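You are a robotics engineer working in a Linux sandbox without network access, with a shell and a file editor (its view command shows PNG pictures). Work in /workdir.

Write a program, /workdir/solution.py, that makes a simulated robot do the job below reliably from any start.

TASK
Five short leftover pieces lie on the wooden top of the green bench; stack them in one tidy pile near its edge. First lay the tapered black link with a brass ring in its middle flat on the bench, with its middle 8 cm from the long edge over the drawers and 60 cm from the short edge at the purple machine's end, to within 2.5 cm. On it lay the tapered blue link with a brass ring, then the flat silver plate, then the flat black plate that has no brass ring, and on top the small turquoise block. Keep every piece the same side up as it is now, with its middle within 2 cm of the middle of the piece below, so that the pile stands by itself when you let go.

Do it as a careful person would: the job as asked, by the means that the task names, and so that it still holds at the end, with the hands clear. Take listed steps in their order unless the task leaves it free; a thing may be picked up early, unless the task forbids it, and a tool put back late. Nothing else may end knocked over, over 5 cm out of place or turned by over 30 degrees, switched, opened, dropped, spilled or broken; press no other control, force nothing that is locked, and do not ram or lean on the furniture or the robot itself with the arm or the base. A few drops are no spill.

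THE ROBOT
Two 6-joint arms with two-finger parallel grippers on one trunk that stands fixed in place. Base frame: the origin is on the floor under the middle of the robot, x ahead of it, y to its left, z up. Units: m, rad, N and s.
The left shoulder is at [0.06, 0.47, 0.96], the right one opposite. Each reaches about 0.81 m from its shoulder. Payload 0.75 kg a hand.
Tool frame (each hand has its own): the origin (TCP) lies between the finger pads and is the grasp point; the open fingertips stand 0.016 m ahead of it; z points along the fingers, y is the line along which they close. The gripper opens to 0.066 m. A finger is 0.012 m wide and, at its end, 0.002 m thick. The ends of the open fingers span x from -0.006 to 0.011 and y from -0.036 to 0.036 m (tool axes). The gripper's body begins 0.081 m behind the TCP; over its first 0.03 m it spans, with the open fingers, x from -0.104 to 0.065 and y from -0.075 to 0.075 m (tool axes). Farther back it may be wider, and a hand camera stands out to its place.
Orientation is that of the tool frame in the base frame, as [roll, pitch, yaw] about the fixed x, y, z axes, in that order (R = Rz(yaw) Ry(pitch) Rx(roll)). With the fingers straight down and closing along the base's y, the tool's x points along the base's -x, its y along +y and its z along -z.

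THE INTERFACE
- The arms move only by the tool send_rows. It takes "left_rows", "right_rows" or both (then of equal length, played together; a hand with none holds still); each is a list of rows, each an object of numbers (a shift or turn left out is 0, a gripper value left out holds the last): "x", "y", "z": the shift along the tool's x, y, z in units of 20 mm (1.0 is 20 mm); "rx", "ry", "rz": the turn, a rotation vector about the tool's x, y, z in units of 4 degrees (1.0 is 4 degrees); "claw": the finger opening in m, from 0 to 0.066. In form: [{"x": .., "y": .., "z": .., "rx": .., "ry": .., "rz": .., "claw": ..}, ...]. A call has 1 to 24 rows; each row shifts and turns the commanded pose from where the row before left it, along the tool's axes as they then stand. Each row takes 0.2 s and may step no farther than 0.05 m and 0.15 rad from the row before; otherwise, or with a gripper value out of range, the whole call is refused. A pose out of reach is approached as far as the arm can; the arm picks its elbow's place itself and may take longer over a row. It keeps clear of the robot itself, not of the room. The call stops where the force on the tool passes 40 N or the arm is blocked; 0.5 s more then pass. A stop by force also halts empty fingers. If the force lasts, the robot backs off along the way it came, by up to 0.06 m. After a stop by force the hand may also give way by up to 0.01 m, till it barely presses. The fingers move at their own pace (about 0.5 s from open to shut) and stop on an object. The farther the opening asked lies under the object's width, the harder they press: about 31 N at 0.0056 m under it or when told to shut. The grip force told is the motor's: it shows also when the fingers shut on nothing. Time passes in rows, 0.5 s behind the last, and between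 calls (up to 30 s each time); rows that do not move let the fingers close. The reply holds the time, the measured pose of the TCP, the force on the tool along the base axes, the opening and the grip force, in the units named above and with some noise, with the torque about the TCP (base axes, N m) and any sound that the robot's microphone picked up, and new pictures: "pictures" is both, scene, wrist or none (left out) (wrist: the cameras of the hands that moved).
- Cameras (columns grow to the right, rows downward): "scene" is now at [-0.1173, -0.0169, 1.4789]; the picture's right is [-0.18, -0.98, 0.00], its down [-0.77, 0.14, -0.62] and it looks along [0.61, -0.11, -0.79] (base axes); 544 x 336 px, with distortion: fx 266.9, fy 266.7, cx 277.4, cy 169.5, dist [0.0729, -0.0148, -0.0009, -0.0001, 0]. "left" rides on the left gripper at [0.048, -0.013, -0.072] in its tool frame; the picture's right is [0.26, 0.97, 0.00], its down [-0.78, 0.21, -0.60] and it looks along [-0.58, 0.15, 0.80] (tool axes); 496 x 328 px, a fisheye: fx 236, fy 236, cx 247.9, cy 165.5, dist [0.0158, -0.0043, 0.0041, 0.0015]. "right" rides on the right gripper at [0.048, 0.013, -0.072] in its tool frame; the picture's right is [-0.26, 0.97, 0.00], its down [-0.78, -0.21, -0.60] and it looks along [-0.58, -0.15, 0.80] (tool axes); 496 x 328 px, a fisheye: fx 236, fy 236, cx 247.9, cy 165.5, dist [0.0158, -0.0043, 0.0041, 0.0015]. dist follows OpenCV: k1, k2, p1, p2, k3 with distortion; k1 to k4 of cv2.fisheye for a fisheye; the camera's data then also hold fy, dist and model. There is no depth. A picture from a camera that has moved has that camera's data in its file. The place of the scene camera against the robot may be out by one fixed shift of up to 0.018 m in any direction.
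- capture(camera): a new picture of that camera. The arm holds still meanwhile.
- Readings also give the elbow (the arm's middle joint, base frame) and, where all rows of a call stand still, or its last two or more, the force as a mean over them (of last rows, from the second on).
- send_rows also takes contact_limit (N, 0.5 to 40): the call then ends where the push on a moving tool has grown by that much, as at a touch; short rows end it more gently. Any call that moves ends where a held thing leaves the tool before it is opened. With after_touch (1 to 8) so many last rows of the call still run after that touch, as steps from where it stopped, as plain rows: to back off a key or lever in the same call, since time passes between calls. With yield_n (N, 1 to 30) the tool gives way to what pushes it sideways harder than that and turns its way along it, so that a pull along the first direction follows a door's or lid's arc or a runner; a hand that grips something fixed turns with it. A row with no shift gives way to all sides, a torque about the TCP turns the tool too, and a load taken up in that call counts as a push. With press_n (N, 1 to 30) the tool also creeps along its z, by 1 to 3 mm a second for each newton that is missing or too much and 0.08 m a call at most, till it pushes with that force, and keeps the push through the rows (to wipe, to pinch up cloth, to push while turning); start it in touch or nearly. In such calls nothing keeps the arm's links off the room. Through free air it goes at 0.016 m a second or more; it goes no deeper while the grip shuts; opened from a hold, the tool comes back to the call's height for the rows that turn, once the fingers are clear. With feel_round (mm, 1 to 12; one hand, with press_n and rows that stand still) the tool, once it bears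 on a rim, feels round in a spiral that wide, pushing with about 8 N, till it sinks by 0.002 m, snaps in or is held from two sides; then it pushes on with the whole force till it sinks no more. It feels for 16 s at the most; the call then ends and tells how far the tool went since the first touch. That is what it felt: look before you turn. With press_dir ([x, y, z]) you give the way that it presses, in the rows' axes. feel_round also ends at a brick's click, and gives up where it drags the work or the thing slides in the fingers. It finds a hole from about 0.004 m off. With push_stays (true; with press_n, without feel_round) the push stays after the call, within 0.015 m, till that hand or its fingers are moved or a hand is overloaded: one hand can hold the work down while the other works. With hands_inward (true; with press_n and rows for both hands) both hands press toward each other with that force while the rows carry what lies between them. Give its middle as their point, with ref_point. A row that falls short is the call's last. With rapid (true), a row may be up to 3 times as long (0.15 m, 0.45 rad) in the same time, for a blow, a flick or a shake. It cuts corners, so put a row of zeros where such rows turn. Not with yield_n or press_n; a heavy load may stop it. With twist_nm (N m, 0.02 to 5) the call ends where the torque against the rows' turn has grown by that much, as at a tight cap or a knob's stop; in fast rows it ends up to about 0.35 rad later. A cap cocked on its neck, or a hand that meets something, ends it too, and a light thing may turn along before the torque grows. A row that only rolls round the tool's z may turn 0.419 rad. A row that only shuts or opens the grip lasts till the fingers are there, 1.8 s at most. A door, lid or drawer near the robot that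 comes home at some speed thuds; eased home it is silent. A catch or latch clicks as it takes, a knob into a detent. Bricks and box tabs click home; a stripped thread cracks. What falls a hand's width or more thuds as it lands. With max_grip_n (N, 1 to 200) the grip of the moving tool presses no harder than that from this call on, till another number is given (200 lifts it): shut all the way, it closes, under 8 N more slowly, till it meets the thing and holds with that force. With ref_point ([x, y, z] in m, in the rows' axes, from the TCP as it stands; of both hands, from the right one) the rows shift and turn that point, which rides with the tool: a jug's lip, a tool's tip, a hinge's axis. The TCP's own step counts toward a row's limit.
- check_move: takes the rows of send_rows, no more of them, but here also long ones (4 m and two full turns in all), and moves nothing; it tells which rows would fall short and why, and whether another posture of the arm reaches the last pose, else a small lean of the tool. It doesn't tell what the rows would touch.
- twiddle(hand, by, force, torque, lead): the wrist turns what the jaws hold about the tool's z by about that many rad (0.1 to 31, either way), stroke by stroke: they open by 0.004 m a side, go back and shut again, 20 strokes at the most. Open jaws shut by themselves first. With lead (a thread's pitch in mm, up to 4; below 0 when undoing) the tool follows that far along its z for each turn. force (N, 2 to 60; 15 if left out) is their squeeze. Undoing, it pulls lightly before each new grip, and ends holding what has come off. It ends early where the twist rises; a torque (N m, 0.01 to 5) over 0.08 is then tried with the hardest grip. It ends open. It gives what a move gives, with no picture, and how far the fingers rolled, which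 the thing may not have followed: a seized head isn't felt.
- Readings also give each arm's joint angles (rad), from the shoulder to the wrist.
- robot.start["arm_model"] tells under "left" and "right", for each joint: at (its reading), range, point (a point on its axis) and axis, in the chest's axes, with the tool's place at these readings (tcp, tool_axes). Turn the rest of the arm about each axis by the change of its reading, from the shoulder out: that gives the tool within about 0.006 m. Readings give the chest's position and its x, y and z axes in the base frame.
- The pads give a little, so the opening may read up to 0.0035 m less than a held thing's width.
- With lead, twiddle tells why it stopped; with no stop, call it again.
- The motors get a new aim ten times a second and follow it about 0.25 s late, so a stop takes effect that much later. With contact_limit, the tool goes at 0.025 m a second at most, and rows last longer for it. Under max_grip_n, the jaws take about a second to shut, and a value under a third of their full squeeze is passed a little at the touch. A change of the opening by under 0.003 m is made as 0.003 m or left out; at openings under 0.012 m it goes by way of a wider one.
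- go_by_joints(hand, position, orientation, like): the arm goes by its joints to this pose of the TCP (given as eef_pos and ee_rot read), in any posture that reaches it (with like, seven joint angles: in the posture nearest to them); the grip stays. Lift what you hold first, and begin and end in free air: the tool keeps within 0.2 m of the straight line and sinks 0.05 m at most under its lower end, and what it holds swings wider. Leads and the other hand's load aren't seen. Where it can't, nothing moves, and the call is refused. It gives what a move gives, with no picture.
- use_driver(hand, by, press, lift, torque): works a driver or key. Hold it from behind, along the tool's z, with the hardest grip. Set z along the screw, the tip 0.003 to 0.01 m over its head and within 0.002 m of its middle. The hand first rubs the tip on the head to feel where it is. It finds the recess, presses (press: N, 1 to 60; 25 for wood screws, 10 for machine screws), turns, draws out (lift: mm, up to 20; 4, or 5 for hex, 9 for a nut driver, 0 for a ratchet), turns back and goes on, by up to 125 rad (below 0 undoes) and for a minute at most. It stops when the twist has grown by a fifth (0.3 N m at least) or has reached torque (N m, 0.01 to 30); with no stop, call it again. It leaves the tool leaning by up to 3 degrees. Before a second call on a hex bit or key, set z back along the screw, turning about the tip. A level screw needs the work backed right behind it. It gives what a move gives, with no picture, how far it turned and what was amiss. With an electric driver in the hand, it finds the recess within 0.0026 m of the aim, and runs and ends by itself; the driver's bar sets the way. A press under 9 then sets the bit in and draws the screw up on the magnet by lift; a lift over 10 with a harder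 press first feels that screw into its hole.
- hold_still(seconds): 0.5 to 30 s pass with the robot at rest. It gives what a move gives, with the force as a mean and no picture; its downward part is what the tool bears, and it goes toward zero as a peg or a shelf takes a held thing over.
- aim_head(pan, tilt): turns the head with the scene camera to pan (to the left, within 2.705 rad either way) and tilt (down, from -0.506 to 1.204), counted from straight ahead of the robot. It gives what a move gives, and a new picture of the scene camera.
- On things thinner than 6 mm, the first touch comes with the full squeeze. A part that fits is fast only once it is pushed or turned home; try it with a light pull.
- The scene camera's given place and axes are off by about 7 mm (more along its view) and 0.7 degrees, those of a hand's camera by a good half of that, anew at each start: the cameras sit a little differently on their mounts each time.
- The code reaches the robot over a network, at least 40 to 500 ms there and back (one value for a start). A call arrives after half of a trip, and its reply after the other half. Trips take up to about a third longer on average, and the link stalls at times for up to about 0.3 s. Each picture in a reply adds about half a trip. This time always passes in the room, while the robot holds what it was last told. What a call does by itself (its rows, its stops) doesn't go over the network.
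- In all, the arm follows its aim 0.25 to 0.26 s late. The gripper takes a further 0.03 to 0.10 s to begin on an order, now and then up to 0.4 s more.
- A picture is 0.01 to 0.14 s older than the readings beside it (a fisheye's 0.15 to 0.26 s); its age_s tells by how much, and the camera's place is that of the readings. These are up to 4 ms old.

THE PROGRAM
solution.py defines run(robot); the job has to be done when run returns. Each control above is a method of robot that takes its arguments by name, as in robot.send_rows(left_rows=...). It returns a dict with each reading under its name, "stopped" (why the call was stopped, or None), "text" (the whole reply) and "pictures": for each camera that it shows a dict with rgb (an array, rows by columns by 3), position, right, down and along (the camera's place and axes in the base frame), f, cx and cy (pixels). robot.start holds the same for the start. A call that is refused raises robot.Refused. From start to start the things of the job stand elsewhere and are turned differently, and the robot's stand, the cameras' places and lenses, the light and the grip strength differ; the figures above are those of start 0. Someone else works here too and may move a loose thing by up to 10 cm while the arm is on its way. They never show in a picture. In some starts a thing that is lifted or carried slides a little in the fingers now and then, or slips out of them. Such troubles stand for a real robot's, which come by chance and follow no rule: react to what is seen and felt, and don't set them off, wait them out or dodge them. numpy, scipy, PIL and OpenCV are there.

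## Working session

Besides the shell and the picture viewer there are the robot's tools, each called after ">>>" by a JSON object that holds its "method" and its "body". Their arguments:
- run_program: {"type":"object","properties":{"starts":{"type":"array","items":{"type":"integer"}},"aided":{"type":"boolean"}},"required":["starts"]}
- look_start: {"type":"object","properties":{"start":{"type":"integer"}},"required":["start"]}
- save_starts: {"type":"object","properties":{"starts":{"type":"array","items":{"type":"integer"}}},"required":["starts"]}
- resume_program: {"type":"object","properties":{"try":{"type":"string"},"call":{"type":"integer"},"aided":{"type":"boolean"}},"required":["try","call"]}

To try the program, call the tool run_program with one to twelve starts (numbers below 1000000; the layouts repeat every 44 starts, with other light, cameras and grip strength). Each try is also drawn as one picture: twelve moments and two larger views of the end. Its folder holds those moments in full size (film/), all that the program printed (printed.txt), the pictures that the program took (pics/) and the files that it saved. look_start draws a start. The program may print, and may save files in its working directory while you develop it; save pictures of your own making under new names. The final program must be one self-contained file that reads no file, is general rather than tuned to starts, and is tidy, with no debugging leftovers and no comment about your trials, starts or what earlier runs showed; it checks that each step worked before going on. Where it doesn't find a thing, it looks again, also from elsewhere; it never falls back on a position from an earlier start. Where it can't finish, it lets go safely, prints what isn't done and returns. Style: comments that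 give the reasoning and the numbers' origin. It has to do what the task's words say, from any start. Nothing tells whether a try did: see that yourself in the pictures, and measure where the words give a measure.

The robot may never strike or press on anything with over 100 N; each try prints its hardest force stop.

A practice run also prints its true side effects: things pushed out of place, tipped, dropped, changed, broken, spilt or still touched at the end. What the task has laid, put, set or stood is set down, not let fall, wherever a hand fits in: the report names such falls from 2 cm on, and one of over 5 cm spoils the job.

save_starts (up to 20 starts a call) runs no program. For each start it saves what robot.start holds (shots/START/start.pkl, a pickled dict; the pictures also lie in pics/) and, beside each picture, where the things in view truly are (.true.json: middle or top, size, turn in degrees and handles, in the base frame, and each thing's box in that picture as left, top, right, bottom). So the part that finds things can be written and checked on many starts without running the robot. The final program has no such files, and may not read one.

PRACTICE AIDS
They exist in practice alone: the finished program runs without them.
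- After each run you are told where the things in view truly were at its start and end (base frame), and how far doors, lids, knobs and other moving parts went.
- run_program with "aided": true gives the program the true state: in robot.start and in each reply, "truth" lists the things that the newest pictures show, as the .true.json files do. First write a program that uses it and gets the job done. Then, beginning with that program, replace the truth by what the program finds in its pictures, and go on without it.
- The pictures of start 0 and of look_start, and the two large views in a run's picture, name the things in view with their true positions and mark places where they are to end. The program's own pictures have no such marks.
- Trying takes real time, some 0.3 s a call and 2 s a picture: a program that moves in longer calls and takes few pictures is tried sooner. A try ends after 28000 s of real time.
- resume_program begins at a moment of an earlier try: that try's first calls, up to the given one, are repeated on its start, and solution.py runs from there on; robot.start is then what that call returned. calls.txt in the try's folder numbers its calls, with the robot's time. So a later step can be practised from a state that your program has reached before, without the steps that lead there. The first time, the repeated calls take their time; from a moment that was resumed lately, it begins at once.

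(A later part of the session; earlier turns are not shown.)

```bash
cd /workdir && cat src/00_head.py src/10_geometry.py src/20_things.py src/30_vision.py
```

```text
"""Stack five leftover pieces in one pile near the front edge of the green bench.

The head camera finds the bench and the pieces.  The arms' readings are several degrees off,
so each grip and each set-down is aimed with the hand's own camera, by fitting the known
shapes to the edges in its picture.  After every move the job looks again and works out what
is left to do, which also covers a piece that slipped or that somebody else moved.

All places are in the bench's frame: the origin is the top's corner between the long edge over
the drawers and the short edge at the purple machine; x runs into the bench, y along it, z up.
"""
import itertools
from collections import namedtuple
from functools import cached_property

import cv2
import numpy as np
from scipy.linalg import block_diag
from scipy.spatial import ConvexHull
from scipy.spatial.transform import Rotation

MM, DEG = 1e-3, np.pi / 180
UP = np.array([0.0, 0.0, 1.0])


# ---------------------------------------------------------------- geometry

def rot_y(angle):
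    c, s = np.cos(angle), np.sin(angle)
    return np.array([[c, 0, s], [0, 1, 0], [-s, 0, c]])


def rot_z(angle):
    c, s = np.cos(angle), np.sin(angle)
    return np.array([[c, -s, 0], [s, c, 0], [0, 0, 1]])


def wrap(angle, period=2 * np.pi):
    return (angle + period / 2) % period - period / 2


def ramp(value, zero, one):
    """Soft threshold: 0 at `zero`, 1 at `one`."""
    return np.clip((value - zero) / (one - zero), 0, 1)


class Pose:
    """Rigid transform; `a @ b` chains two of them and `a(points)` applies one."""

    def __init__(self, p=(0, 0, 0), R=None):
        self.p = np.array(p, float)
        self.R = np.eye(3) if R is None else R

    def __matmul__(self, other):
        return Pose(self(other.p), self.R @ other.R)

    def __call__(self, points):
        return np.asarray(points) @ self.R.T + self.p

    def inverse(self):
        return Pose(-self.p @ self.R, self.R.T)

    def shifted(self, by):
        return Pose(self.p + by, self.R)

    def nudged(self, by):
        """Shifted by by[:3] and turned about its own origin by by[3:], in the outer axes."""
        return Pose(self.p + by[:3], Rotation.from_rotvec(by[3:]).as_matrix() @ self.R)

    def minus(self, other):
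        """The nudge that takes `other` to this pose."""
        return np.r_[self.p - other.p, Rotation.from_matrix(self.R @ other.R.T).as_rotvec()]

    def apart(self, other):
        """Horizontal distance."""
        return np.linalg.norm((self.p - other.p)[:2])

    @property
    def yaw(self):
        return np.arctan2(self.R[1, 0], self.R[0, 0])


def flat(place, yaw):
    return Pose(place, rot_z(yaw))


class Solid:
    """Convex shape: its bounding planes, and points along its edges with the two faces there."""

    def __init__(self, corners_mm, step_mm=4.0):
        self.corners = np.array(corners_mm, float) * MM
        self.size = np.ptp(self.corners, axis=0)
        hull = ConvexHull(self.corners)
        self.planes = np.unique(hull.equations.round(6), axis=0)
        rows = []
        for i, j in ((i, j) for i, near in enumerate(hull.neighbors) for j in near if i < j):
            n1, n2 = hull.equations[[i, j], :3]
            if n1 @ n2 < 0.995:
                a, b = self.corners[np.intersect1d(hull.simplices[i], hull.simplices[j])]
                count = round(np.linalg.norm(b - a) / MM / step_mm)
                rows += [(a + (b - a) * (k + 0.5) / count, (b - a) / count, n1, n2)
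                         for k in range(count)]
        self.points, self.steps, self.face1, self.face2 = np.array(rows).transpose(1, 0, 2)

    def hides(self, eye, points):
        """Whether the solid lies between the eye and each point; its own skin doesn't count."""
        start = self.planes[:, :3] @ eye + self.planes[:, 3] + 0.3 * MM
        rate = (points - eye) @ self.planes[:, :3].T + 1e-12
        crossing = -start / rate
        enter = np.where(rate < 0, crossing, 0).max(-1)
        leave = np.where(rate > 0, crossing, 1).min(-1)
        return np.maximum(enter, 0) < np.minimum(leave, 1)

    def distance(self, points):
        """Distance of points outside the solid (a lower bound), negative inside."""
        return (points @ self.planes[:, :3].T + self.planes[:, 3]).max(-1)


def box(xs, ys, zs):
    return list(itertools.product(xs, ys, zs))


def prism(outline, zs):
    return [(x, y, z) for x, y in outline for z in zs]


def hidden(things, eye, points):
    """Which points are hidden from the eye by any of the (solid, pose) things."""
    result = np.zeros(points.shape[:-1], bool)
    for solid, pose in things:
        into = pose.inverse()
        result |= solid.hides(into(eye), into(points))
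    return result


# ---------------------------------------------------------------- shapes (mm, measured)

BENCH = Solid(box((0, 650), (0, 1600), (-40, 0)), 15)
BENCH_HEIGHT = 0.9

# What is bolted to the bench, boxed so that the hands keep off it.
FIXTURES = [(Solid(box(*span), 10), Pose()) for span in (
    ((215, 305), (70, 470), (0, 12)),        # purple machine: foot,
    ((240, 280), (150, 462), (0, 68)),       # rail,
    ((215, 305), (20, 245), (0, 85)),        # clamp,
    ((220, 305), (20, 150), (0, 125)),       # head with crank,
    ((275, 305), (205, 235), (0, 150)),      # lever
    ((432, 540), (568, 692), (0, 16)),       # rotor gauge: foot,
    ((400, 490), (655, 725), (0, 200)),      # dial,
    ((440, 490), (540, 720), (0, 260)),      # disc
    ((260, 570), (1035, 1345), (0, 22)),     # wheel stand: foot,
    ((280, 540), (1130, 1430), (0, 500)),    # posts,
    ((390, 460), (850, 1530), (130, 600)),   # wheel
    ((560, 650), (70, 370), (0, 320)),       # boxes of spokes
)]

# A piece's frame lies in its underside, under its middle, with x along its length.
LINK_OUTLINE = np.array([(-45, -18), (45, -18), (50, -4), (45, 10), (0, 18), (-45, 10), (-50, -4)])
LINK, LINK_TURNED = Solid(prism(LINK_OUTLINE, (0, 16))), Solid(prism(-LINK_OUTLINE, (0, 16)))
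TURNED = {LINK: LINK_TURNED, LINK_TURNED: LINK}     # only a link differs end for end
PLATE = Solid(box((-40, 40), (-20, 20), (0, 10)))
BLOCK = Solid(box((-39, 39), (-15, 15), (3, 17)) + box((-36, 36), (-12, 12), (0, 20)))

# The pile from the bottom up, and where the task wants its middle.
ORDER = [("black link", LINK, "black"), ("blue link", LINK, "blue"),
         ("silver plate", PLATE, "silver"), ("black plate", PLATE, "black"),
         ("turquoise block", BLOCK, "turquoise")]
GOAL = flat((0.08, 0.60, 0), 90 * DEG)

# A finger in the tool's axes, with y counted outward from its tip's inner face.
BLADE = prism([(-5, 0), (5, 0), (-5, 2), (5, 2)], [16]) + box([15], (6, 27), [-38]) \
    + box([-31], (8, 27), [-54])
KNUCKLE = box((-31, 25), (6, 28), (-44, -58)) + box((-31, 15), (6, 28), (-36, -90))
FINGERS = {side: [Solid(np.array(part) * [1, side, 1]) for part in (BLADE, KNUCKLE)]
           for side in (1, -1)}
TIP_AHEAD, TIP_HALF_WIDTH, WIDE_OPEN = 16 * MM, 5 * MM, 66 * MM
# The gripper's body as the robot's description gives it, the camera, and the wrist behind.
BODY = [Solid(box((-104, 65), (-75, 75), (-81, -125)), 12),
        Solid(box((30, 68), (-35, 35), (-62, -100)), 12),
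        Solid(box((-50, 50), (-50, 50), (-125, -240)), 15)]


def fingers(opening):
    """Blade and knuckle of one finger, then of the other, as (solid, pose in the tool)."""
    return [(solid, Pose((0, side * opening / 2, 0)))
            for side in FINGERS for solid in FINGERS[side]]


# ---------------------------------------------------------------- vision

class Estimate:
    """A pose that depends on uncertain numbers: their mean (state) and covariance."""

    def __init__(self, pose_at, sigma):
        self.pose_at = pose_at
        self.state = np.zeros(len(sigma))
        self.cov = np.diag(np.square(sigma))

    @property
    def pose(self):
        return self.pose_at(self.state)

    def loosen(self, sigma):
        self.cov = self.cov + np.diag(np.square(sigma))

    def slope(self, state):
        """The nudge of the pose per unit of each of the numbers."""
        here, step = self.pose_at(state), 1e-5
        return np.stack([self.pose_at(state + d).minus(here) / step
                         for d in step * np.eye(len(state))], 1)


class Body(Estimate):
    """A solid near a given pose; sigma covers its shift and its turn."""

    def __init__(self, solid, pose, sigma=(1e-6,) * 6):
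        super().__init__(pose.nudged, sigma)
        self.solid = solid


class View:
    """One picture: its lens, its colours, and the part of it that the hand doesn't cover."""

    def __init__(self, picture):
        self.rgb = cv2.GaussianBlur(picture["rgb"].astype(np.float32), (0, 0), 0.7)
        self.focal = np.array([picture["f"], picture["fy"]])
        self.centre = np.array([picture["cx"], picture["cy"]])
        self.dist, self.fisheye = picture["dist"], picture["model"] == "fisheye"
        axes = np.array([picture["right"], picture["down"], picture["along"]]).T
        self.told = Pose(picture["position"], Rotation.from_matrix(axes).as_matrix())
        self.free = np.zeros(self.rgb.shape[:2], np.uint8)
        self.free[3:-3, 3:-3] = 1

    def pixels(self, points):
        """Pixels of points in the camera's frame, and whether they show."""
        x, y, z = np.moveaxis(points, -1, 0)
        k = self.dist
        if self.fisheye:
            radius = np.hypot(x, y) + 1e-12
            angle = np.minimum(np.arctan2(radius, z), 1.6)
            scale = angle * np.polyval([*k[3::-1], 1], angle ** 2) / radius
            u, v, in_lens = x * scale, y * scale, angle < 1.07    # black corners lie beyond
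        else:
            a, b = np.clip([x, y] / np.maximum(z, 1e-6), -2, 2)
            r2 = a * a + b * b
            scale = np.polyval([k[4], k[1], k[0], 1], r2)
            u = a * scale + 2 * k[2] * a * b + k[3] * (r2 + 2 * a * a)
            v = b * scale + 2 * k[3] * a * b + k[2] * (r2 + 2 * b * b)
            in_lens = r2 < 3
        uv = np.stack([u, v], -1) * self.focal + self.centre
        column, row = np.moveaxis(np.clip(uv, 0, np.array(self.free.shape[::-1]) - 1), -1, 0)
        return uv, in_lens & (self.free[row.astype(int), column.astype(int)] > 0)

    def cover(self, things, camera):
        """Rule out the pixels that these things take up, with a rim of 3 pixels."""
        for solid, pose in things:
            outline = cv2.convexHull(self.pixels((camera.inverse() @ pose)(solid.points))[0]
                                     .round().astype(np.int32))
            cv2.fillConvexPoly(self.free, outline, 0)
            cv2.polylines(self.free, [outline], True, 0, 6)

    @staticmethod
    def sample(image, uv):
        return cv2.remap(image, uv.astype(np.float32), None, cv2.INTER_LINEAR,
                         borderMode=cv2.BORDER_REPLICATE)

    @cached_property
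    def likeness(self):
        """For each colour, how much every pixel looks like it (0 to 1).

        Red minus blue over brightness (warmth) is 0.3 to 0.6 for wood, half of the wood's for
        the floor, within 0.15 of zero for black and silver, and under -0.4 for blue and
        turquoise.  Green lies 0.3 to 0.6 of the way from red to blue in the first of these and
        over 0.7 in the second.  Black has under 0.6 of the wood's brightness, silver over 0.7.
        Green minus blue over brightness is up to 0.45 for wood and 0.8 for the yellow stool.
        """
        red, green, blue = np.moveaxis(self.rgb, -1, 0)
        bright = self.rgb.mean(-1) + 1
        warmth, yellow = (red - blue) / bright, ramp((green - blue) / bright, 0.5, 0.65)
        woody = (warmth > 0.25) & (bright > 80)
        if woody.any():
            wood_warmth, wood_bright = np.percentile(warmth[woody], 65), np.median(bright[woody])
        else:
            wood_warmth, wood_bright = 0.45, 160.0
        bright = bright / wood_bright
        warmth = warmth * np.minimum(bright / 0.75, 1)       # colours bleed into dark pixels
        hue = (green - red) / np.maximum(blue - red, 1)
        other = np.maximum(ramp(warmth / wood_warmth, 0.7, 0.4), ramp(bright, 0.68, 0.48))
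        grey, cold = other * ramp(warmth, -0.4, -0.2), ramp(warmth, -0.05, -0.25)
        images = {"wood": ramp(warmth / wood_warmth, 0.55, 0.8) * (1 - yellow),
                  "any": other,
                  "black": grey * ramp(bright, 0.75, 0.55),
                  "silver": grey * ramp(bright, 0.5, 0.7),
                  "blue": cold * ramp(hue, 0.7, 0.6) * ramp(hue, -0.1, 0.1),
                  "turquoise": cold * ramp(hue, 0.6, 0.7)}
        return {colour: image.astype(np.float32) for colour, image in images.items()}

    def edge_offsets(self, uv, normal, reach, wood_ends=False):
        """Distance along each normal to the best colour edge within reach, and its strength.

        With wood_ends, only edges with wood on one side and none on the other count.
        """
        offsets = np.arange(-np.ceil(reach) - 1, np.ceil(reach) + 1.1, 0.5)
        line = uv[:, None] + offsets[:, None] * normal[:, None]
        tangent = normal[:, None, ::-1] * [1, -1]
        colour = sum(self.sample(self.rgb, line + k * tangent) for k in (-1.2, 0, 1.2)) / 3
        change = np.linalg.norm(colour[:, 2:] - colour[:, :-2], axis=-1)
        before, here, after = change[:, :-2], change[:, 1:-1], change[:, 2:]
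        offsets = offsets[2:-2]
        # Grain and wood figure stay under 5 grey levels a pixel.
        peaks = (here >= before) & (here > after) & (here > 5)
        if wood_ends:
            one, other = (self.sample(self.likeness["wood"], line[:, 2:-2] + k * normal[:, None])
                          for k in (-2.5, 2.5))
            peaks &= np.abs(one - other) > 0.5
        merit = peaks * np.sqrt(here) * np.exp(-(offsets / reach) ** 2)
        best = np.arange(len(uv)), merit.argmax(1)
        bend = np.minimum(before[best] - 2 * here[best] + after[best], -1e-6)
        return (offsets[best[1]] + 0.25 * (before[best] - after[best]) / bend * peaks[best],
                here[best] * peaks[best])


def contour(view, camera, solid, pose, screens):
    """Edge points of a solid that show: their places, pixels and steps along the edge."""
    towards = pose.inverse()(camera.p) - solid.points
    towards /= np.linalg.norm(towards, axis=1)[:, None]
    facing1, facing2 = (towards * solid.face1).sum(1), (towards * solid.face2).sum(1)
    keep = facing1 * facing2 < 0
    if solid is not BENCH:      # whose top and rim look alike; on the pieces square edges show
        keep |= (np.minimum(facing1, facing2) > 0.15) & ((solid.face1 * solid.face2).sum(1) < 0.3)
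    points = pose(solid.points[keep])
    uv, shows = view.pixels(camera.inverse()(points))
    shows &= ~hidden(screens, camera.p, points)
    return points[shows], uv[shows], solid.steps[keep][shows] @ pose.R.T


class EdgeFit:
    """Camera and bodies moved, within their uncertainty, till their edges meet the picture's.

    Gauss-Newton with a shrinking search reach (pixels) and robust weights, from the present
    states or those in `starts`.  Nothing changes until `adopt` is called.
    """

    def __init__(self, view, camera, bodies, reaches, starts=(), screens=()):
        self.parts = [camera] + bodies
        ends = np.cumsum([len(part.state) for part in self.parts])
        self.slots = {part: slice(end - len(part.state), end)
                      for part, end in zip(self.parts, ends)}
        prior = np.concatenate([part.state for part in self.parts])
        stiffness = block_diag(*[np.linalg.inv(part.cov) for part in self.parts])
        self.state = np.concatenate([dict(starts).get(part, part.state) for part in self.parts])
        for reach in reaches:
            slopes, offsets, weights, owners = self._measure(view, reach, list(screens))
            change = np.zeros_like(prior)
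            for _ in range(3):
                misses = offsets - slopes @ change
                trust = weights / (1 + (misses / (0.35 * reach)) ** 2) / max(0.7, reach / 3) ** 2
                self.information = stiffness + slopes.T @ (slopes * trust[:, None])
                change = np.linalg.solve(self.information, slopes.T @ (trust * offsets)
                                         - stiffness @ (self.state - prior))
            self.state = self.state + change
        met = (np.abs(misses) < 1.2) & (weights > 0)
        strain = (self.state - prior) @ stiffness @ (self.state - prior)
        self.merit = (weights * np.exp(-2 * misses ** 2)).sum() - 0.5 * strain
        # The share of each body's contour that met an edge; a short contour proves little.
        self.support = {body: met[owners == i].sum() / max((owners == i).sum(), 20)
                        for i, body in enumerate(bodies)}

    def _measure(self, view, reach, screens):
        camera, *bodies = self.parts
        eye = self.pose(camera)
        into, eye_slope = eye.inverse(), camera.slope(self.state[self.slots[camera]])
        screens += [(body.solid, self.pose(body)) for body in bodies if body.solid is not BENCH]
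        rows = [(np.zeros((0, len(self.state))), [], [], [])]
        for i, body in enumerate(bodies):
            pose = self.pose(body)
            points, uv, steps = contour(view, eye, body.solid, pose, screens)
            if not len(points):
                continue
            flow = np.stack([view.pixels(into(points + d))[0] - uv
                             for d in 1e-5 * np.eye(3)], -1) / 1e-5
            along = np.einsum("nij,nj->ni", flow, steps)
            spacing = np.linalg.norm(along, axis=1) + 1e-9
            normal = along[:, ::-1] * [1, -1] / spacing[:, None]
            offsets, strength = view.edge_offsets(uv, normal, reach, body.solid is BENCH)
            pull = np.einsum("ni,nij->nj", normal, flow)
            slopes = np.zeros((len(points), len(self.state)))
            slopes[:, self.slots[camera]] = -np.c_[pull, np.cross(points - eye.p, pull)] @ eye_slope
            slopes[:, self.slots[body]] = np.c_[pull, np.cross(points - pose.p, pull)] \
                @ body.slope(self.state[self.slots[body]])
            # Points under 5 pixels apart share their blur, so they count for less.
            weights = np.minimum(spacing / 5, 1) * ramp(strength, 4, 15)
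            rows.append((slopes, offsets, weights, np.full(len(points), i)))
        return map(np.concatenate, zip(*rows))

    def pose(self, part):
        return part.pose_at(self.state[self.slots[part]])

    def adopt(self):
        cov = np.linalg.inv(self.information)
        for part, slot in self.slots.items():
            part.state, part.cov = self.state[slot], cov[slot, slot]


def top_view(view, camera, image, centre, half, cell, screens):
    """The image on a square grid in the level plane through centre; which cells show."""
    ticks = np.arange(-round(half / cell), round(half / cell) + 1) * cell
    grid = centre + np.stack([*np.meshgrid(ticks, ticks), np.zeros((len(ticks),) * 2)], -1)
    uv, shows = view.pixels(camera.inverse()(grid))
    shows[shows] = ~hidden(screens, camera.p, grid[shows])
    return grid, view.sample(image, uv), shows


def match(view, camera, image, solid, around, radius, yaws, cell, screens=(), avoid=()):
    """Best (score, pose) of a solid lying flat within radius of the pose `around`.

    The score is the image's mean in a band inside the solid's silhouette less that in a band
    round it: 1 for a perfect patch, 0 for an even area.  What doesn't show counts for nothing.
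    """
    band_cells = round((40 if solid is BENCH else 9) * MM / cell)
    half_cells = round(1.3 * np.abs(solid.corners).max() / cell) + band_cells
    middle = around.p + UP * solid.corners[:, 2].mean()
    grid, values, shows = top_view(view, camera, image, middle, radius + half_cells * cell, cell,
                                   screens)
    if solid is not BENCH:
        shows &= BENCH.distance(grid * (1, 1, 0)) < MM
    evidence = ((values - 0.5) * shows).astype(np.float32)
    allowed = np.linalg.norm(grid - middle, axis=-1) <= radius
    for place in avoid:
        allowed &= np.linalg.norm((grid - place)[..., :2], axis=-1) > 25 * MM
    best = -np.inf, around
    for yaw in yaws:
        sight = flat(around.p, yaw)(solid.corners) - camera.p
        shadow = camera.p + sight * ((middle - camera.p)[2] / sight[:, 2:])
        outline = ((shadow - middle)[:, :2] / cell + half_cells) * 16
        inside = np.zeros((2 * half_cells + 1,) * 2, np.float32)
        cv2.fillConvexPoly(inside, cv2.convexHull(outline.astype(np.int32)), 1, shift=4)
        disc = cv2.getStructuringElement(cv2.MORPH_ELLIPSE, (2 * band_cells + 1,) * 2)
        inner, outer = inside - cv2.erode(inside, disc), cv2.dilate(inside, disc) - inside
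        score = cv2.filter2D(evidence, -1, inner / inner.sum() - outer / outer.sum(),
                             borderType=cv2.BORDER_CONSTANT)
        at = np.unravel_index(np.where(allowed, score, -1).argmax(), score.shape)
        if score[at] > best[0]:
            best = score[at], flat((*grid[at][:2], around.p[2]), yaw)
    return best
```

```bash
cd /workdir && cat src/40_arm.py src/50_world.py
```

```text
# ---------------------------------------------------------------- the arms

class Setback(Exception):
    """A step didn't go as meant; the job lets go, looks again and plans anew."""


FINGERS_DOWN = np.diag([-1.0, 1.0, -1.0])
JOINTS = np.arange(6)
# Ranges from the arm model, in this program's angles: waist, shoulder, elbow (0 is straight),
# forearm roll, wrist pitch, tool roll.  The waist is kept to the front.
JOINT_MIN = np.array([-1.6, -1.6, 0.0, -3.05, 0.1, -3.05])
JOINT_MAX = np.array([1.6, 1.41, 2.9, 3.05, 2.19, 3.05])
STRAIGHTEST = 0.25      # elbow angle that leaves 5 mm of reach
# How far the command has to lead each joint (rad) when it turns down and when it turns up.
# Friction and gravity add up when shoulder and elbow lift the hand, else they nearly cancel.
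TYPICAL_LAG = np.array([[-3, -36, -15, -3, -4, -3], [4, -3, 2, 3, 5, 4]]) * 1e-3


class Arm:
    """One arm: its kinematics, where its hand truly is, and moves that allow for friction."""

    def __init__(self, robot, side):
        self.robot, self.side = robot, side
        model = robot.start["arm_model"][side]
        chain = np.array([*np.array(model["point"])[[1, 3, 5]], model["tcp"]])
        self.shoulder = chain[0] + robot.start["chest position"]
        self.upper, self.fore, self.wrist = np.linalg.norm(np.diff(chain, axis=0), axis=1)
        self.stand = Pose()         # the robot's base in the bench's frame
        self.load = None            # the held piece, as a Body in the tool's frame
        self._read(robot.start)
        self.command, self.seen_at = self.joints, self.joints
        self.lag, self.way = TYPICAL_LAG.copy(), np.ones(6, int)
        # The readings' error acts like an offset of about 1.5 degrees in each joint, plus the
        # centimetre by which the head camera misplaces the robot.
        self.camera = Estimate(lambda state: self._hand_at(state) @ self.mount,
                               [1.5 * DEG] * 6 + [10 * MM] * 3)
        self.mount = self.forward(self.joints).inverse() @ View(robot.start["pictures"][side]).told
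        # Parked, the hand is drawn in, high, and out of the head camera's way.
        outward = np.sign(self.shoulder[1])
        self.parked = self.inverse(Pose(self.shoulder + (0.17, 0.23 * outward, 0.17),
                                        rot_z(0.9 * outward) @ FINGERS_DOWN))

    def forward(self, joints):
        """The tool's pose in the base frame."""
        upper = rot_z(joints[0]) @ rot_y(joints[1])
        fore = upper @ rot_y(joints[2])
        tool = fore @ rot_z(joints[3]) @ rot_y(joints[4]) @ rot_z(joints[5])
        return Pose(self.shoulder + self.upper * upper[:, 2] + self.fore * fore[:, 2]
                    + self.wrist * tool[:, 2], tool)

    def inverse(self, tool, straightest=0.0):
        """Joints, elbow up, for a pose in the base frame; one too far out is drawn in level."""
        x, y, z = tool.p - self.wrist * tool.R[:, 2] - self.shoulder
        a, b = self.upper, self.fore
        cosine = min((x * x + y * y + z * z - a * a - b * b) / (2 * a * b), np.cos(straightest))
        elbow = np.arccos(cosine)
        shoulder = np.arccos(z / np.sqrt(a * a + b * b + 2 * a * b * cosine)) \
            - np.arctan2(b * np.sin(elbow), a + b * cosine)
        waist = np.arctan2(y, x)
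        rest = (rot_z(waist) @ rot_y(shoulder + elbow)).T @ tool.R
        return np.array([waist, shoulder, elbow, np.arctan2(rest[1, 2], rest[0, 2]),
                         np.arccos(rest[2, 2]), np.arctan2(rest[2, 1], -rest[2, 0])])

    def _hand_at(self, error, joints=None):
        joints = self.joints if joints is None else joints
        return (self.stand @ self.forward(joints + error[:6])).shifted(error[6:])

    def hand(self, joints=None):
        """Where the tool truly is, now or at these readings."""
        return self._hand_at(self.camera.state, joints)

    def joints_for(self, hand):
        """The readings at which the tool truly has this pose."""
        error = self.camera.state
        return self.inverse(self.stand.inverse() @ hand.shifted(-error[6:]),
                            STRAIGHTEST + max(error[2], 0)) - error[:6]

    def _read(self, reply):
        turn = Rotation.from_euler("xyz", reply[self.side + "_ee_rot"]).as_matrix()
        self.joints = self.inverse(Pose(reply[self.side + "_eef_pos"], turn))
        self.opening = reply[self.side + "_opening"]
        self.reply = reply

    def _send(self, commands, claw=None, **options):
        """Command the joints through these angles, in rows well inside the robot's limits."""
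        rows, pose = [], self.forward(self.command)
        for start, end in zip([self.command] + commands, commands):
            step = self.forward(end).minus(pose)
            count = 1 + int(max(np.linalg.norm(step[:3]) / 0.04, np.linalg.norm(step[3:]) / 0.13))
            for joints in np.linspace(start, end, count + 1)[1:]:
                last, pose = pose, self.forward(joints)
                shift, turn = pose.minus(last).reshape(2, 3) @ last.R
                rows.append(dict(zip(("x", "y", "z", "rx", "ry", "rz"),
                                     [*shift / (20 * MM), *turn / (4 * DEG)])))
        if claw is not None:
            rows[0]["claw"] = claw
        self.command = commands[-1]
        for first in range(0, len(rows), 24):
            self._read(self.robot.send_rows(**{self.side + "_rows": rows[first:first + 24]},
                                            **options))
            if self.reply["stopped"]:
                self.command = self.joints + self.lag[self.way, JOINTS]
                raise Setback(self.reply["stopped"])

    def _drive(self, path, learn=True):
        """Take the joints along a path, each one led by its lag for the way that it turns."""
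        held, command, moved, commands = self.joints, self.command, np.zeros(6, bool), []
        for joints in path:
            turning = np.abs(joints - held) > 1.5e-3
            self.way = np.where(turning, joints > held, self.way)
            held = np.where(turning, joints, held)
            command = np.where(turning, joints + self.lag[self.way, JOINTS], command)
            moved |= turning
            commands.append(command)
        self._send(commands)
        if learn:
            self.lag[self.way, JOINTS] += 0.7 * moved * np.clip(held - self.joints, -0.02, 0.02)

    def follow(self, hands, learn=True):
        """Go through these true poses of the tool, one each 0.2 s."""
        path = [self.joints_for(hand) for hand in hands]
        if np.abs(np.diff([self.joints] + path, axis=0)).max() > 1:
            raise Setback(f"the {self.side} wrist would have to flip")
        self._drive(path, learn)

    def line(self, hand, step=15 * MM, learn=True):
        start = self.hand()
        change = hand.minus(start)
        count = 1 + int(max(np.linalg.norm(change[:3]) / step, np.linalg.norm(change[3:]) / 0.08))
        self.follow([start.nudged(change * share) for share in np.linspace(0, 1, count + 1)[1:]],
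                    learn)

    def settle(self, hand, within=1.5 * MM):
        """Go to a pose and work off what friction leaves; gives the miss that remains."""
        for _ in range(6):
            self.line(hand, step=8 * MM)
            miss = np.linalg.norm(self.hand().p - hand.p)
            if miss < within:
                break
        return miss

    def touch_down(self, hand):
        """Go down to a pose and on till the hand stops following; then take the push off.

        The force readings are mostly friction, but the arm is soft (about 1 N a millimetre),
        so a step of 4 mm that it doesn't follow tells a touch, and presses only lightly.
        """
        self.line(hand.shifted(-2 * MM * UP), step=4 * MM, learn=False)
        aim = self.joints_for(hand.shifted(-2 * MM * UP))
        for depth in np.arange(6, 60, 4) * MM:
            before, last = self.hand().p[2], aim
            aim = self.joints_for(hand.shifted(-depth * UP))
            self._send([self.command + aim - last])
            if before - self.hand().p[2] < 1.2 * MM and self.hand().p[2] > hand.p[2] - depth + MM:
                break
        self._send([self.joints + self.lag[self.way, JOINTS]])

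    def swing(self, joints):
        """Go by the joints, through free air."""
        change = np.abs(joints - self.joints)
        count = 1 + int(max(change.sum() / 0.14, change[:3].sum() / 0.08))
        self._drive(np.linspace(self.joints, joints, count + 1)[1:])

    def _drawn_in(self, joints):
        """The same waist and rolls with the arm folded as when parked."""
        return np.where([0, 1, 1, 0, 1, 0], self.parked, joints)

    def reach_out(self, hand):
        """From the parked pose to a pose over the bench: turn first, so as to pass the wheel."""
        above = self.joints_for(hand.shifted(0.07 * UP))
        self.swing(self._drawn_in(above))
        self.swing(above)
        self.line(hand, step=25 * MM)

    def park(self):
        self.swing(self._drawn_in(self.joints))
        self.swing(self.parked)
        # Rows are relative, and a stop resets the command; this absolute move pins it again.
        tool = self.forward(self.command)
        try:
            self._read(self.robot.go_by_joints(
                hand=self.side, position=list(tool.p), like=self.reply[self.side + "_joint angles"],
                orientation=list(Rotation.from_matrix(tool.R).as_euler("xyz"))))
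            self.lag = TYPICAL_LAG.copy()
        except self.robot.Refused:
            pass

    def grip(self, opening):
        self._send([self.command] * 3, claw=opening)

    def picture(self):
        """A picture after two still rows, since it is up to 0.26 s older than the readings."""
        self._send([self.command] * 2, pictures="wrist")
        # The readings' error drifts with the posture, by about 1.5 % of the way gone.
        gone = np.linalg.norm(self.joints - self.seen_at)
        self.camera.loosen([2e-3 + 0.015 * min(gone, 1)] * 6 + [(0.5 + 2 * min(gone, 1)) * MM] * 3)
        self.seen_at = self.joints
        return View(self.reply["pictures"][self.side])

    def calibrate(self):
        """Find how the camera sits on the hand (up to 1 cm off) from the fingers in its picture."""
        for opening in (WIDE_OPEN, 50 * MM, 40 * MM):
            self.grip(opening)
            view, parts = self.picture(), fingers(self.opening)
            blades = [Body(*part) for part in parts[::2]]
            camera = Body(None, self.mount, [5 * MM] * 3 + [0.3 * DEG] * 3)
            starts = [(0, 0, 0)] + box(*[(-4 * MM, 4 * MM)] * 3)
            fit = max((EdgeFit(view, camera, blades, (15, 10, 6, 4, 3, 2, 2),
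                               {camera: np.r_[start, 0, 0, 0]}, parts[1::2]) for start in starts),
                      key=lambda fit: fit.merit)
            if min(fit.support.values()) > 0.55:
                self.mount = fit.pose(camera)
                return


# ---------------------------------------------------------------- what lies where

class Piece:
    def __init__(self, name, solid, colour):
        self.name, self.solid, self.colour = name, solid, colour
        self.body = None        # where it lies; None while it is held or lost
        self.under = None       # the piece that it lies on

    @property
    def pose(self):
        return self.body.pose

    @property
    def top(self):
        """The pose of a piece lying squarely on this one."""
        return self.pose.shifted(UP * self.solid.size[2])

    def lay(self, pose, under=None, doubt=3 * MM):
        """Take it to lie flat at this place; the doubt holds for its middle and its ends."""
        place = (*pose.p[:2], under.top.p[2] if under else 0.0)
        sigma = doubt, doubt, 0.5 * MM if under else 1e-6, 1e-6, 1e-6, doubt / 0.05
        self.body, self.under = Body(self.solid, flat(place, pose.yaw), sigma), under

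    def yaws(self, turns):
        """Its yaw plus each of the turns; a link's taper also tells its two ends apart."""
        flips = (0, np.pi) if self.solid in TURNED else (0,)
        return [self.pose.yaw + turn + flip for turn in turns for flip in flips]


class World:
    """The bench and the things on it, as the cameras tell them."""

    def __init__(self, robot):
        self.robot = robot
        self.pieces = [Piece(*entry) for entry in ORDER]
        self.clutter = []       # other loose things, as (solid, pose)
        self.guess, self.told = Pose(), Pose()
        # The head camera's error on its mount, then the error of the robot's guessed stand.
        self.head = Estimate(
            lambda state: self.stand(state) @ self.told @ Pose().nudged(state[:6]),
            [9 * MM] * 3 + [0.7 * DEG] * 3 + [30 * MM] * 2 + [3 * DEG])

    def stand(self, state):
        """The robot's base in the bench's frame."""
        return self.guess.nudged(np.r_[state[6:8], 0, 0, 0, state[8]])

    def lying(self):
        return [piece for piece in self.pieces if piece.body]

    def uncovered(self):
        return [piece for piece in self.lying()
                if not any(other.under is piece for other in self.lying())]

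    def obstacles(self, but=None):
        return FIXTURES + self.clutter + [(piece.solid, piece.pose)
                                          for piece in self.lying() if piece is not but]

    def support_at(self, place):
        """The uncovered piece, if any, on which something with its middle there would rest."""
        for piece in self.uncovered():
            level = np.array([*place[:2], piece.pose.p[2] + 5 * MM])
            if piece.solid.distance(piece.pose.inverse()(level)) < 0:
                return piece
        return None

    def head_view(self, pan, tilt=0.8):
        return View(self.robot.aim_head(pan=pan, tilt=tilt)["pictures"]["scene"])

    def _aim(self, view):
        self.told = view.told
        self.head.loosen([0.5 * MM] * 3 + [0.05 * DEG] * 3 + [0.5 * MM] * 2 + [0.05 * DEG])

    def find_bench(self):
        """Fit the bench's outline in three pictures, which between them show both its ends.

        Its known size corrects the head camera's height and tilt, on which the 60 cm hang.
        """
        for tilt in (0.8, 0.7, 0.9):
            views = [self.head_view(pan, tilt) for pan in (-0.5, 0.55, 0.0)]
            # Any bench whose corner is within reach of the right arm, squarely or not.
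            _, bench = match(views[0], views[0].told, views[0].likeness["wood"], BENCH,
                             Pose((0.3, -0.6, BENCH_HEIGHT)), 0.45, np.arange(-15, 16, 1.5) * DEG,
                             10 * MM)
            self.guess, unsure = bench.inverse(), (self.head.state, self.head.cov)
            # All three pictures take part at each reach, so that none can lead the others astray.
            support = {}
            for reach, view in itertools.product((12, 10, 8, 6, 4, 3, 2, 2), views):
                self._aim(view)
                bench = Body(BENCH, Pose())
                fit = EdgeFit(view, self.head, [bench], [reach], screens=FIXTURES)
                fit.adopt()
                support[view] = fit.support[bench]
            if min(support.values()) > 0.5:
                return views[::-1]
            self.head.state, self.head.cov = unsure
        raise Setback("the bench's edges can't be made out")

    def track(self, view, camera):
        """Refine the camera and the uncovered pieces near their known places; gives those seen."""
        eye, slope = camera.pose, camera.slope(camera.state)
        spread = slope @ camera.cov @ slope.T
        covered = [(p.solid, p.pose) for p in self.lying() if p not in self.uncovered()]
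        screens, found = FIXTURES + covered, {}
        for piece in self.uncovered():
            sight = piece.pose.p - eye.p
            distance = np.linalg.norm(sight)
            # From flatter than 22 degrees a piece is only a sliver.
            if -sight[2] < 0.37 * distance or not view.pixels(eye.inverse()(
                    piece.pose(piece.solid.corners)))[1].any():
                continue
            # A camera's error moves the piece along the bench by more, the flatter the sight.
            lever = np.c_[np.eye(3), np.cross(np.eye(3), sight).T]
            shift = (np.eye(3) - np.outer(sight, UP) / sight[2]) @ lever
            doubt = np.sqrt(np.trace(shift @ spread @ shift.T) + np.trace(piece.body.cov[:2, :2]))
            # Glare can turn black to grey, so on bare wood anything else counts half.
            image = view.likeness[piece.colour]
            image = image if piece.under else (image + view.likeness["any"]) / 2
            score, pose = match(view, eye, image, piece.solid, piece.pose,
                                min(2.5 * doubt + 10 * MM, 0.06),
                                piece.yaws(np.arange(-12, 13, 4) * DEG),
                                max(MM, distance / 400), screens)
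            if score > 0.35:
                found[piece] = pose
        return self._fit(view, camera, found, screens)

    def _fit(self, view, camera, found, screens):
        """Fit the found pieces and the bench; pieces whose edges don't bear out are dropped."""
        while True:
            bodies, starts = {}, {}
            for piece, pose in found.items():
                turn = wrap(pose.yaw - piece.pose.yaw)
                body = Body(TURNED[piece.solid] if abs(turn) > np.pi / 2 else piece.solid, piece.pose)
                # Between two pictures a piece may have been nudged, and the map isn't exact.
                body.cov = piece.body.cov
                body.loosen([1.5 * MM] * 2 + [1e-6] * 3 + [1.5 * DEG])
                bodies[piece] = body
                starts[body] = np.r_[pose.p - piece.pose.p, 0, 0, wrap(turn, np.pi)]
            # The pieces first pull the camera near enough for the bench's edge to be found.
            rough = EdgeFit(view, camera, list(bodies.values()), (5, 4, 3), starts, screens)
            fit = EdgeFit(view, camera, [*bodies.values(), Body(BENCH, Pose())], (8, 5, 3, 2, 1.5),
                          {part: rough.state[slot] for part, slot in rough.slots.items()}, screens)
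            worst = min(found, key=lambda piece: fit.support[bodies[piece]], default=None)
            if worst is None or fit.support[bodies[worst]] > 0.4:
                break
            del found[worst]
        fit.adopt()
        for piece, body in bodies.items():
            # What is hidden under a piece is taken to have stayed with it.
            change, below = (body.pose.p - piece.pose.p) * (1, 1, 0), piece.under
            piece.body, piece.solid = body, body.solid
            while below:
                below.body.state = below.body.state + np.r_[change, 0, 0, 0]
                below = below.under
        return set(found)

    def search(self, view, camera, piece):
        """Look for a lost piece all over the part of the bench that an arm may reach."""
        image, around, radius = view.likeness[piece.colour], flat((0.2, 0.7, 0), 0), 0.6
        avoid = [other.pose.p for other in self.lying()]
        # The silhouette changes with the place, so match coarsely, then again on the spot.
        _, rough = match(view, camera.pose, image, piece.solid, around, radius,
                         np.arange(0, 180, 10) * DEG, 2.5 * MM, FIXTURES, avoid)
        piece.lay(rough, doubt=10 * MM)
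        score, pose = match(view, camera.pose, image, piece.solid, rough, 10 * MM,
                            piece.yaws(np.arange(-9, 10, 3) * DEG), 1.5 * MM, FIXTURES, avoid)
        piece.lay(pose, doubt=10 * MM)
        if score < 0.5 or piece not in self._fit(view, camera, {piece: pose}, FIXTURES):
            piece.body = None

    def find_clutter(self, view):
        """Box the dark or blue patches that are neither piece nor fixture, as 25 mm high."""
        cell, eye, like = 4 * MM, self.head.pose, view.likeness
        known = FIXTURES + [(piece.solid, piece.pose) for piece in self.lying()]
        grid, values, shows = top_view(view, eye, like["any"] - like["silver"],
                                       np.array([0.2, 0.7, 10 * MM]), 0.6, cell, known)
        shows = cv2.erode(shows.astype(np.uint8), np.ones((7, 7), np.uint8))
        patches = shows * (values > 0.5) * (grid[..., 0] > 0.01) * (grid[..., 0] < 0.45)
        patches = cv2.morphologyEx(patches, cv2.MORPH_OPEN, np.ones((3, 3), np.uint8))
        self.clutter = []
        for outline in cv2.findContours(patches, cv2.RETR_EXTERNAL, cv2.CHAIN_APPROX_NONE)[0]:
            places = grid[outline[:, 0, 1], outline[:, 0, 0], :2] / MM
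            solid = Solid(prism(cv2.boxPoints(cv2.minAreaRect(places.astype(np.float32))),
                                (0, 25)), 8)
            if all(solid.distance(piece.pose.p) > 0 for piece in self.lying()):
                self.clutter.append((solid, Pose()))

    def survey(self, views=()):
        """Bring the map up to date with the head camera; gives the pieces that are still lost."""
        goal = self.stand(self.head.state).inverse()(GOAL.p)
        ahead = np.arctan2(goal[1] - self.told.p[1], goal[0] - self.told.p[0] + 0.1)
        others = (self.head_view(ahead + pan, tilt)
                  for pan, tilt in ((0, 0.8), (-0.35, 0.9), (0.35, 0.7)))
        seen = set()
        for count, view in enumerate(itertools.chain(views, others)):
            self._aim(view)
            seen |= self.track(view, self.head)
            # A piece that is gone uncovers the one below, which has to be checked in its turn.
            while gone := [piece for piece in self.uncovered() if piece not in seen]:
                for piece in gone:
                    piece.body, piece.under = None, None
                seen |= self.track(view, self.head)
            for piece in self.pieces:
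                if not piece.body:
                    self.search(view, self.head, piece)
                    seen.add(piece)
            if count == 0:
                first = view
            if len(self.lying()) == len(self.pieces):
                break
        self._aim(first)
        self.find_clutter(first)
        return [piece for piece in self.pieces if not piece.body]
```

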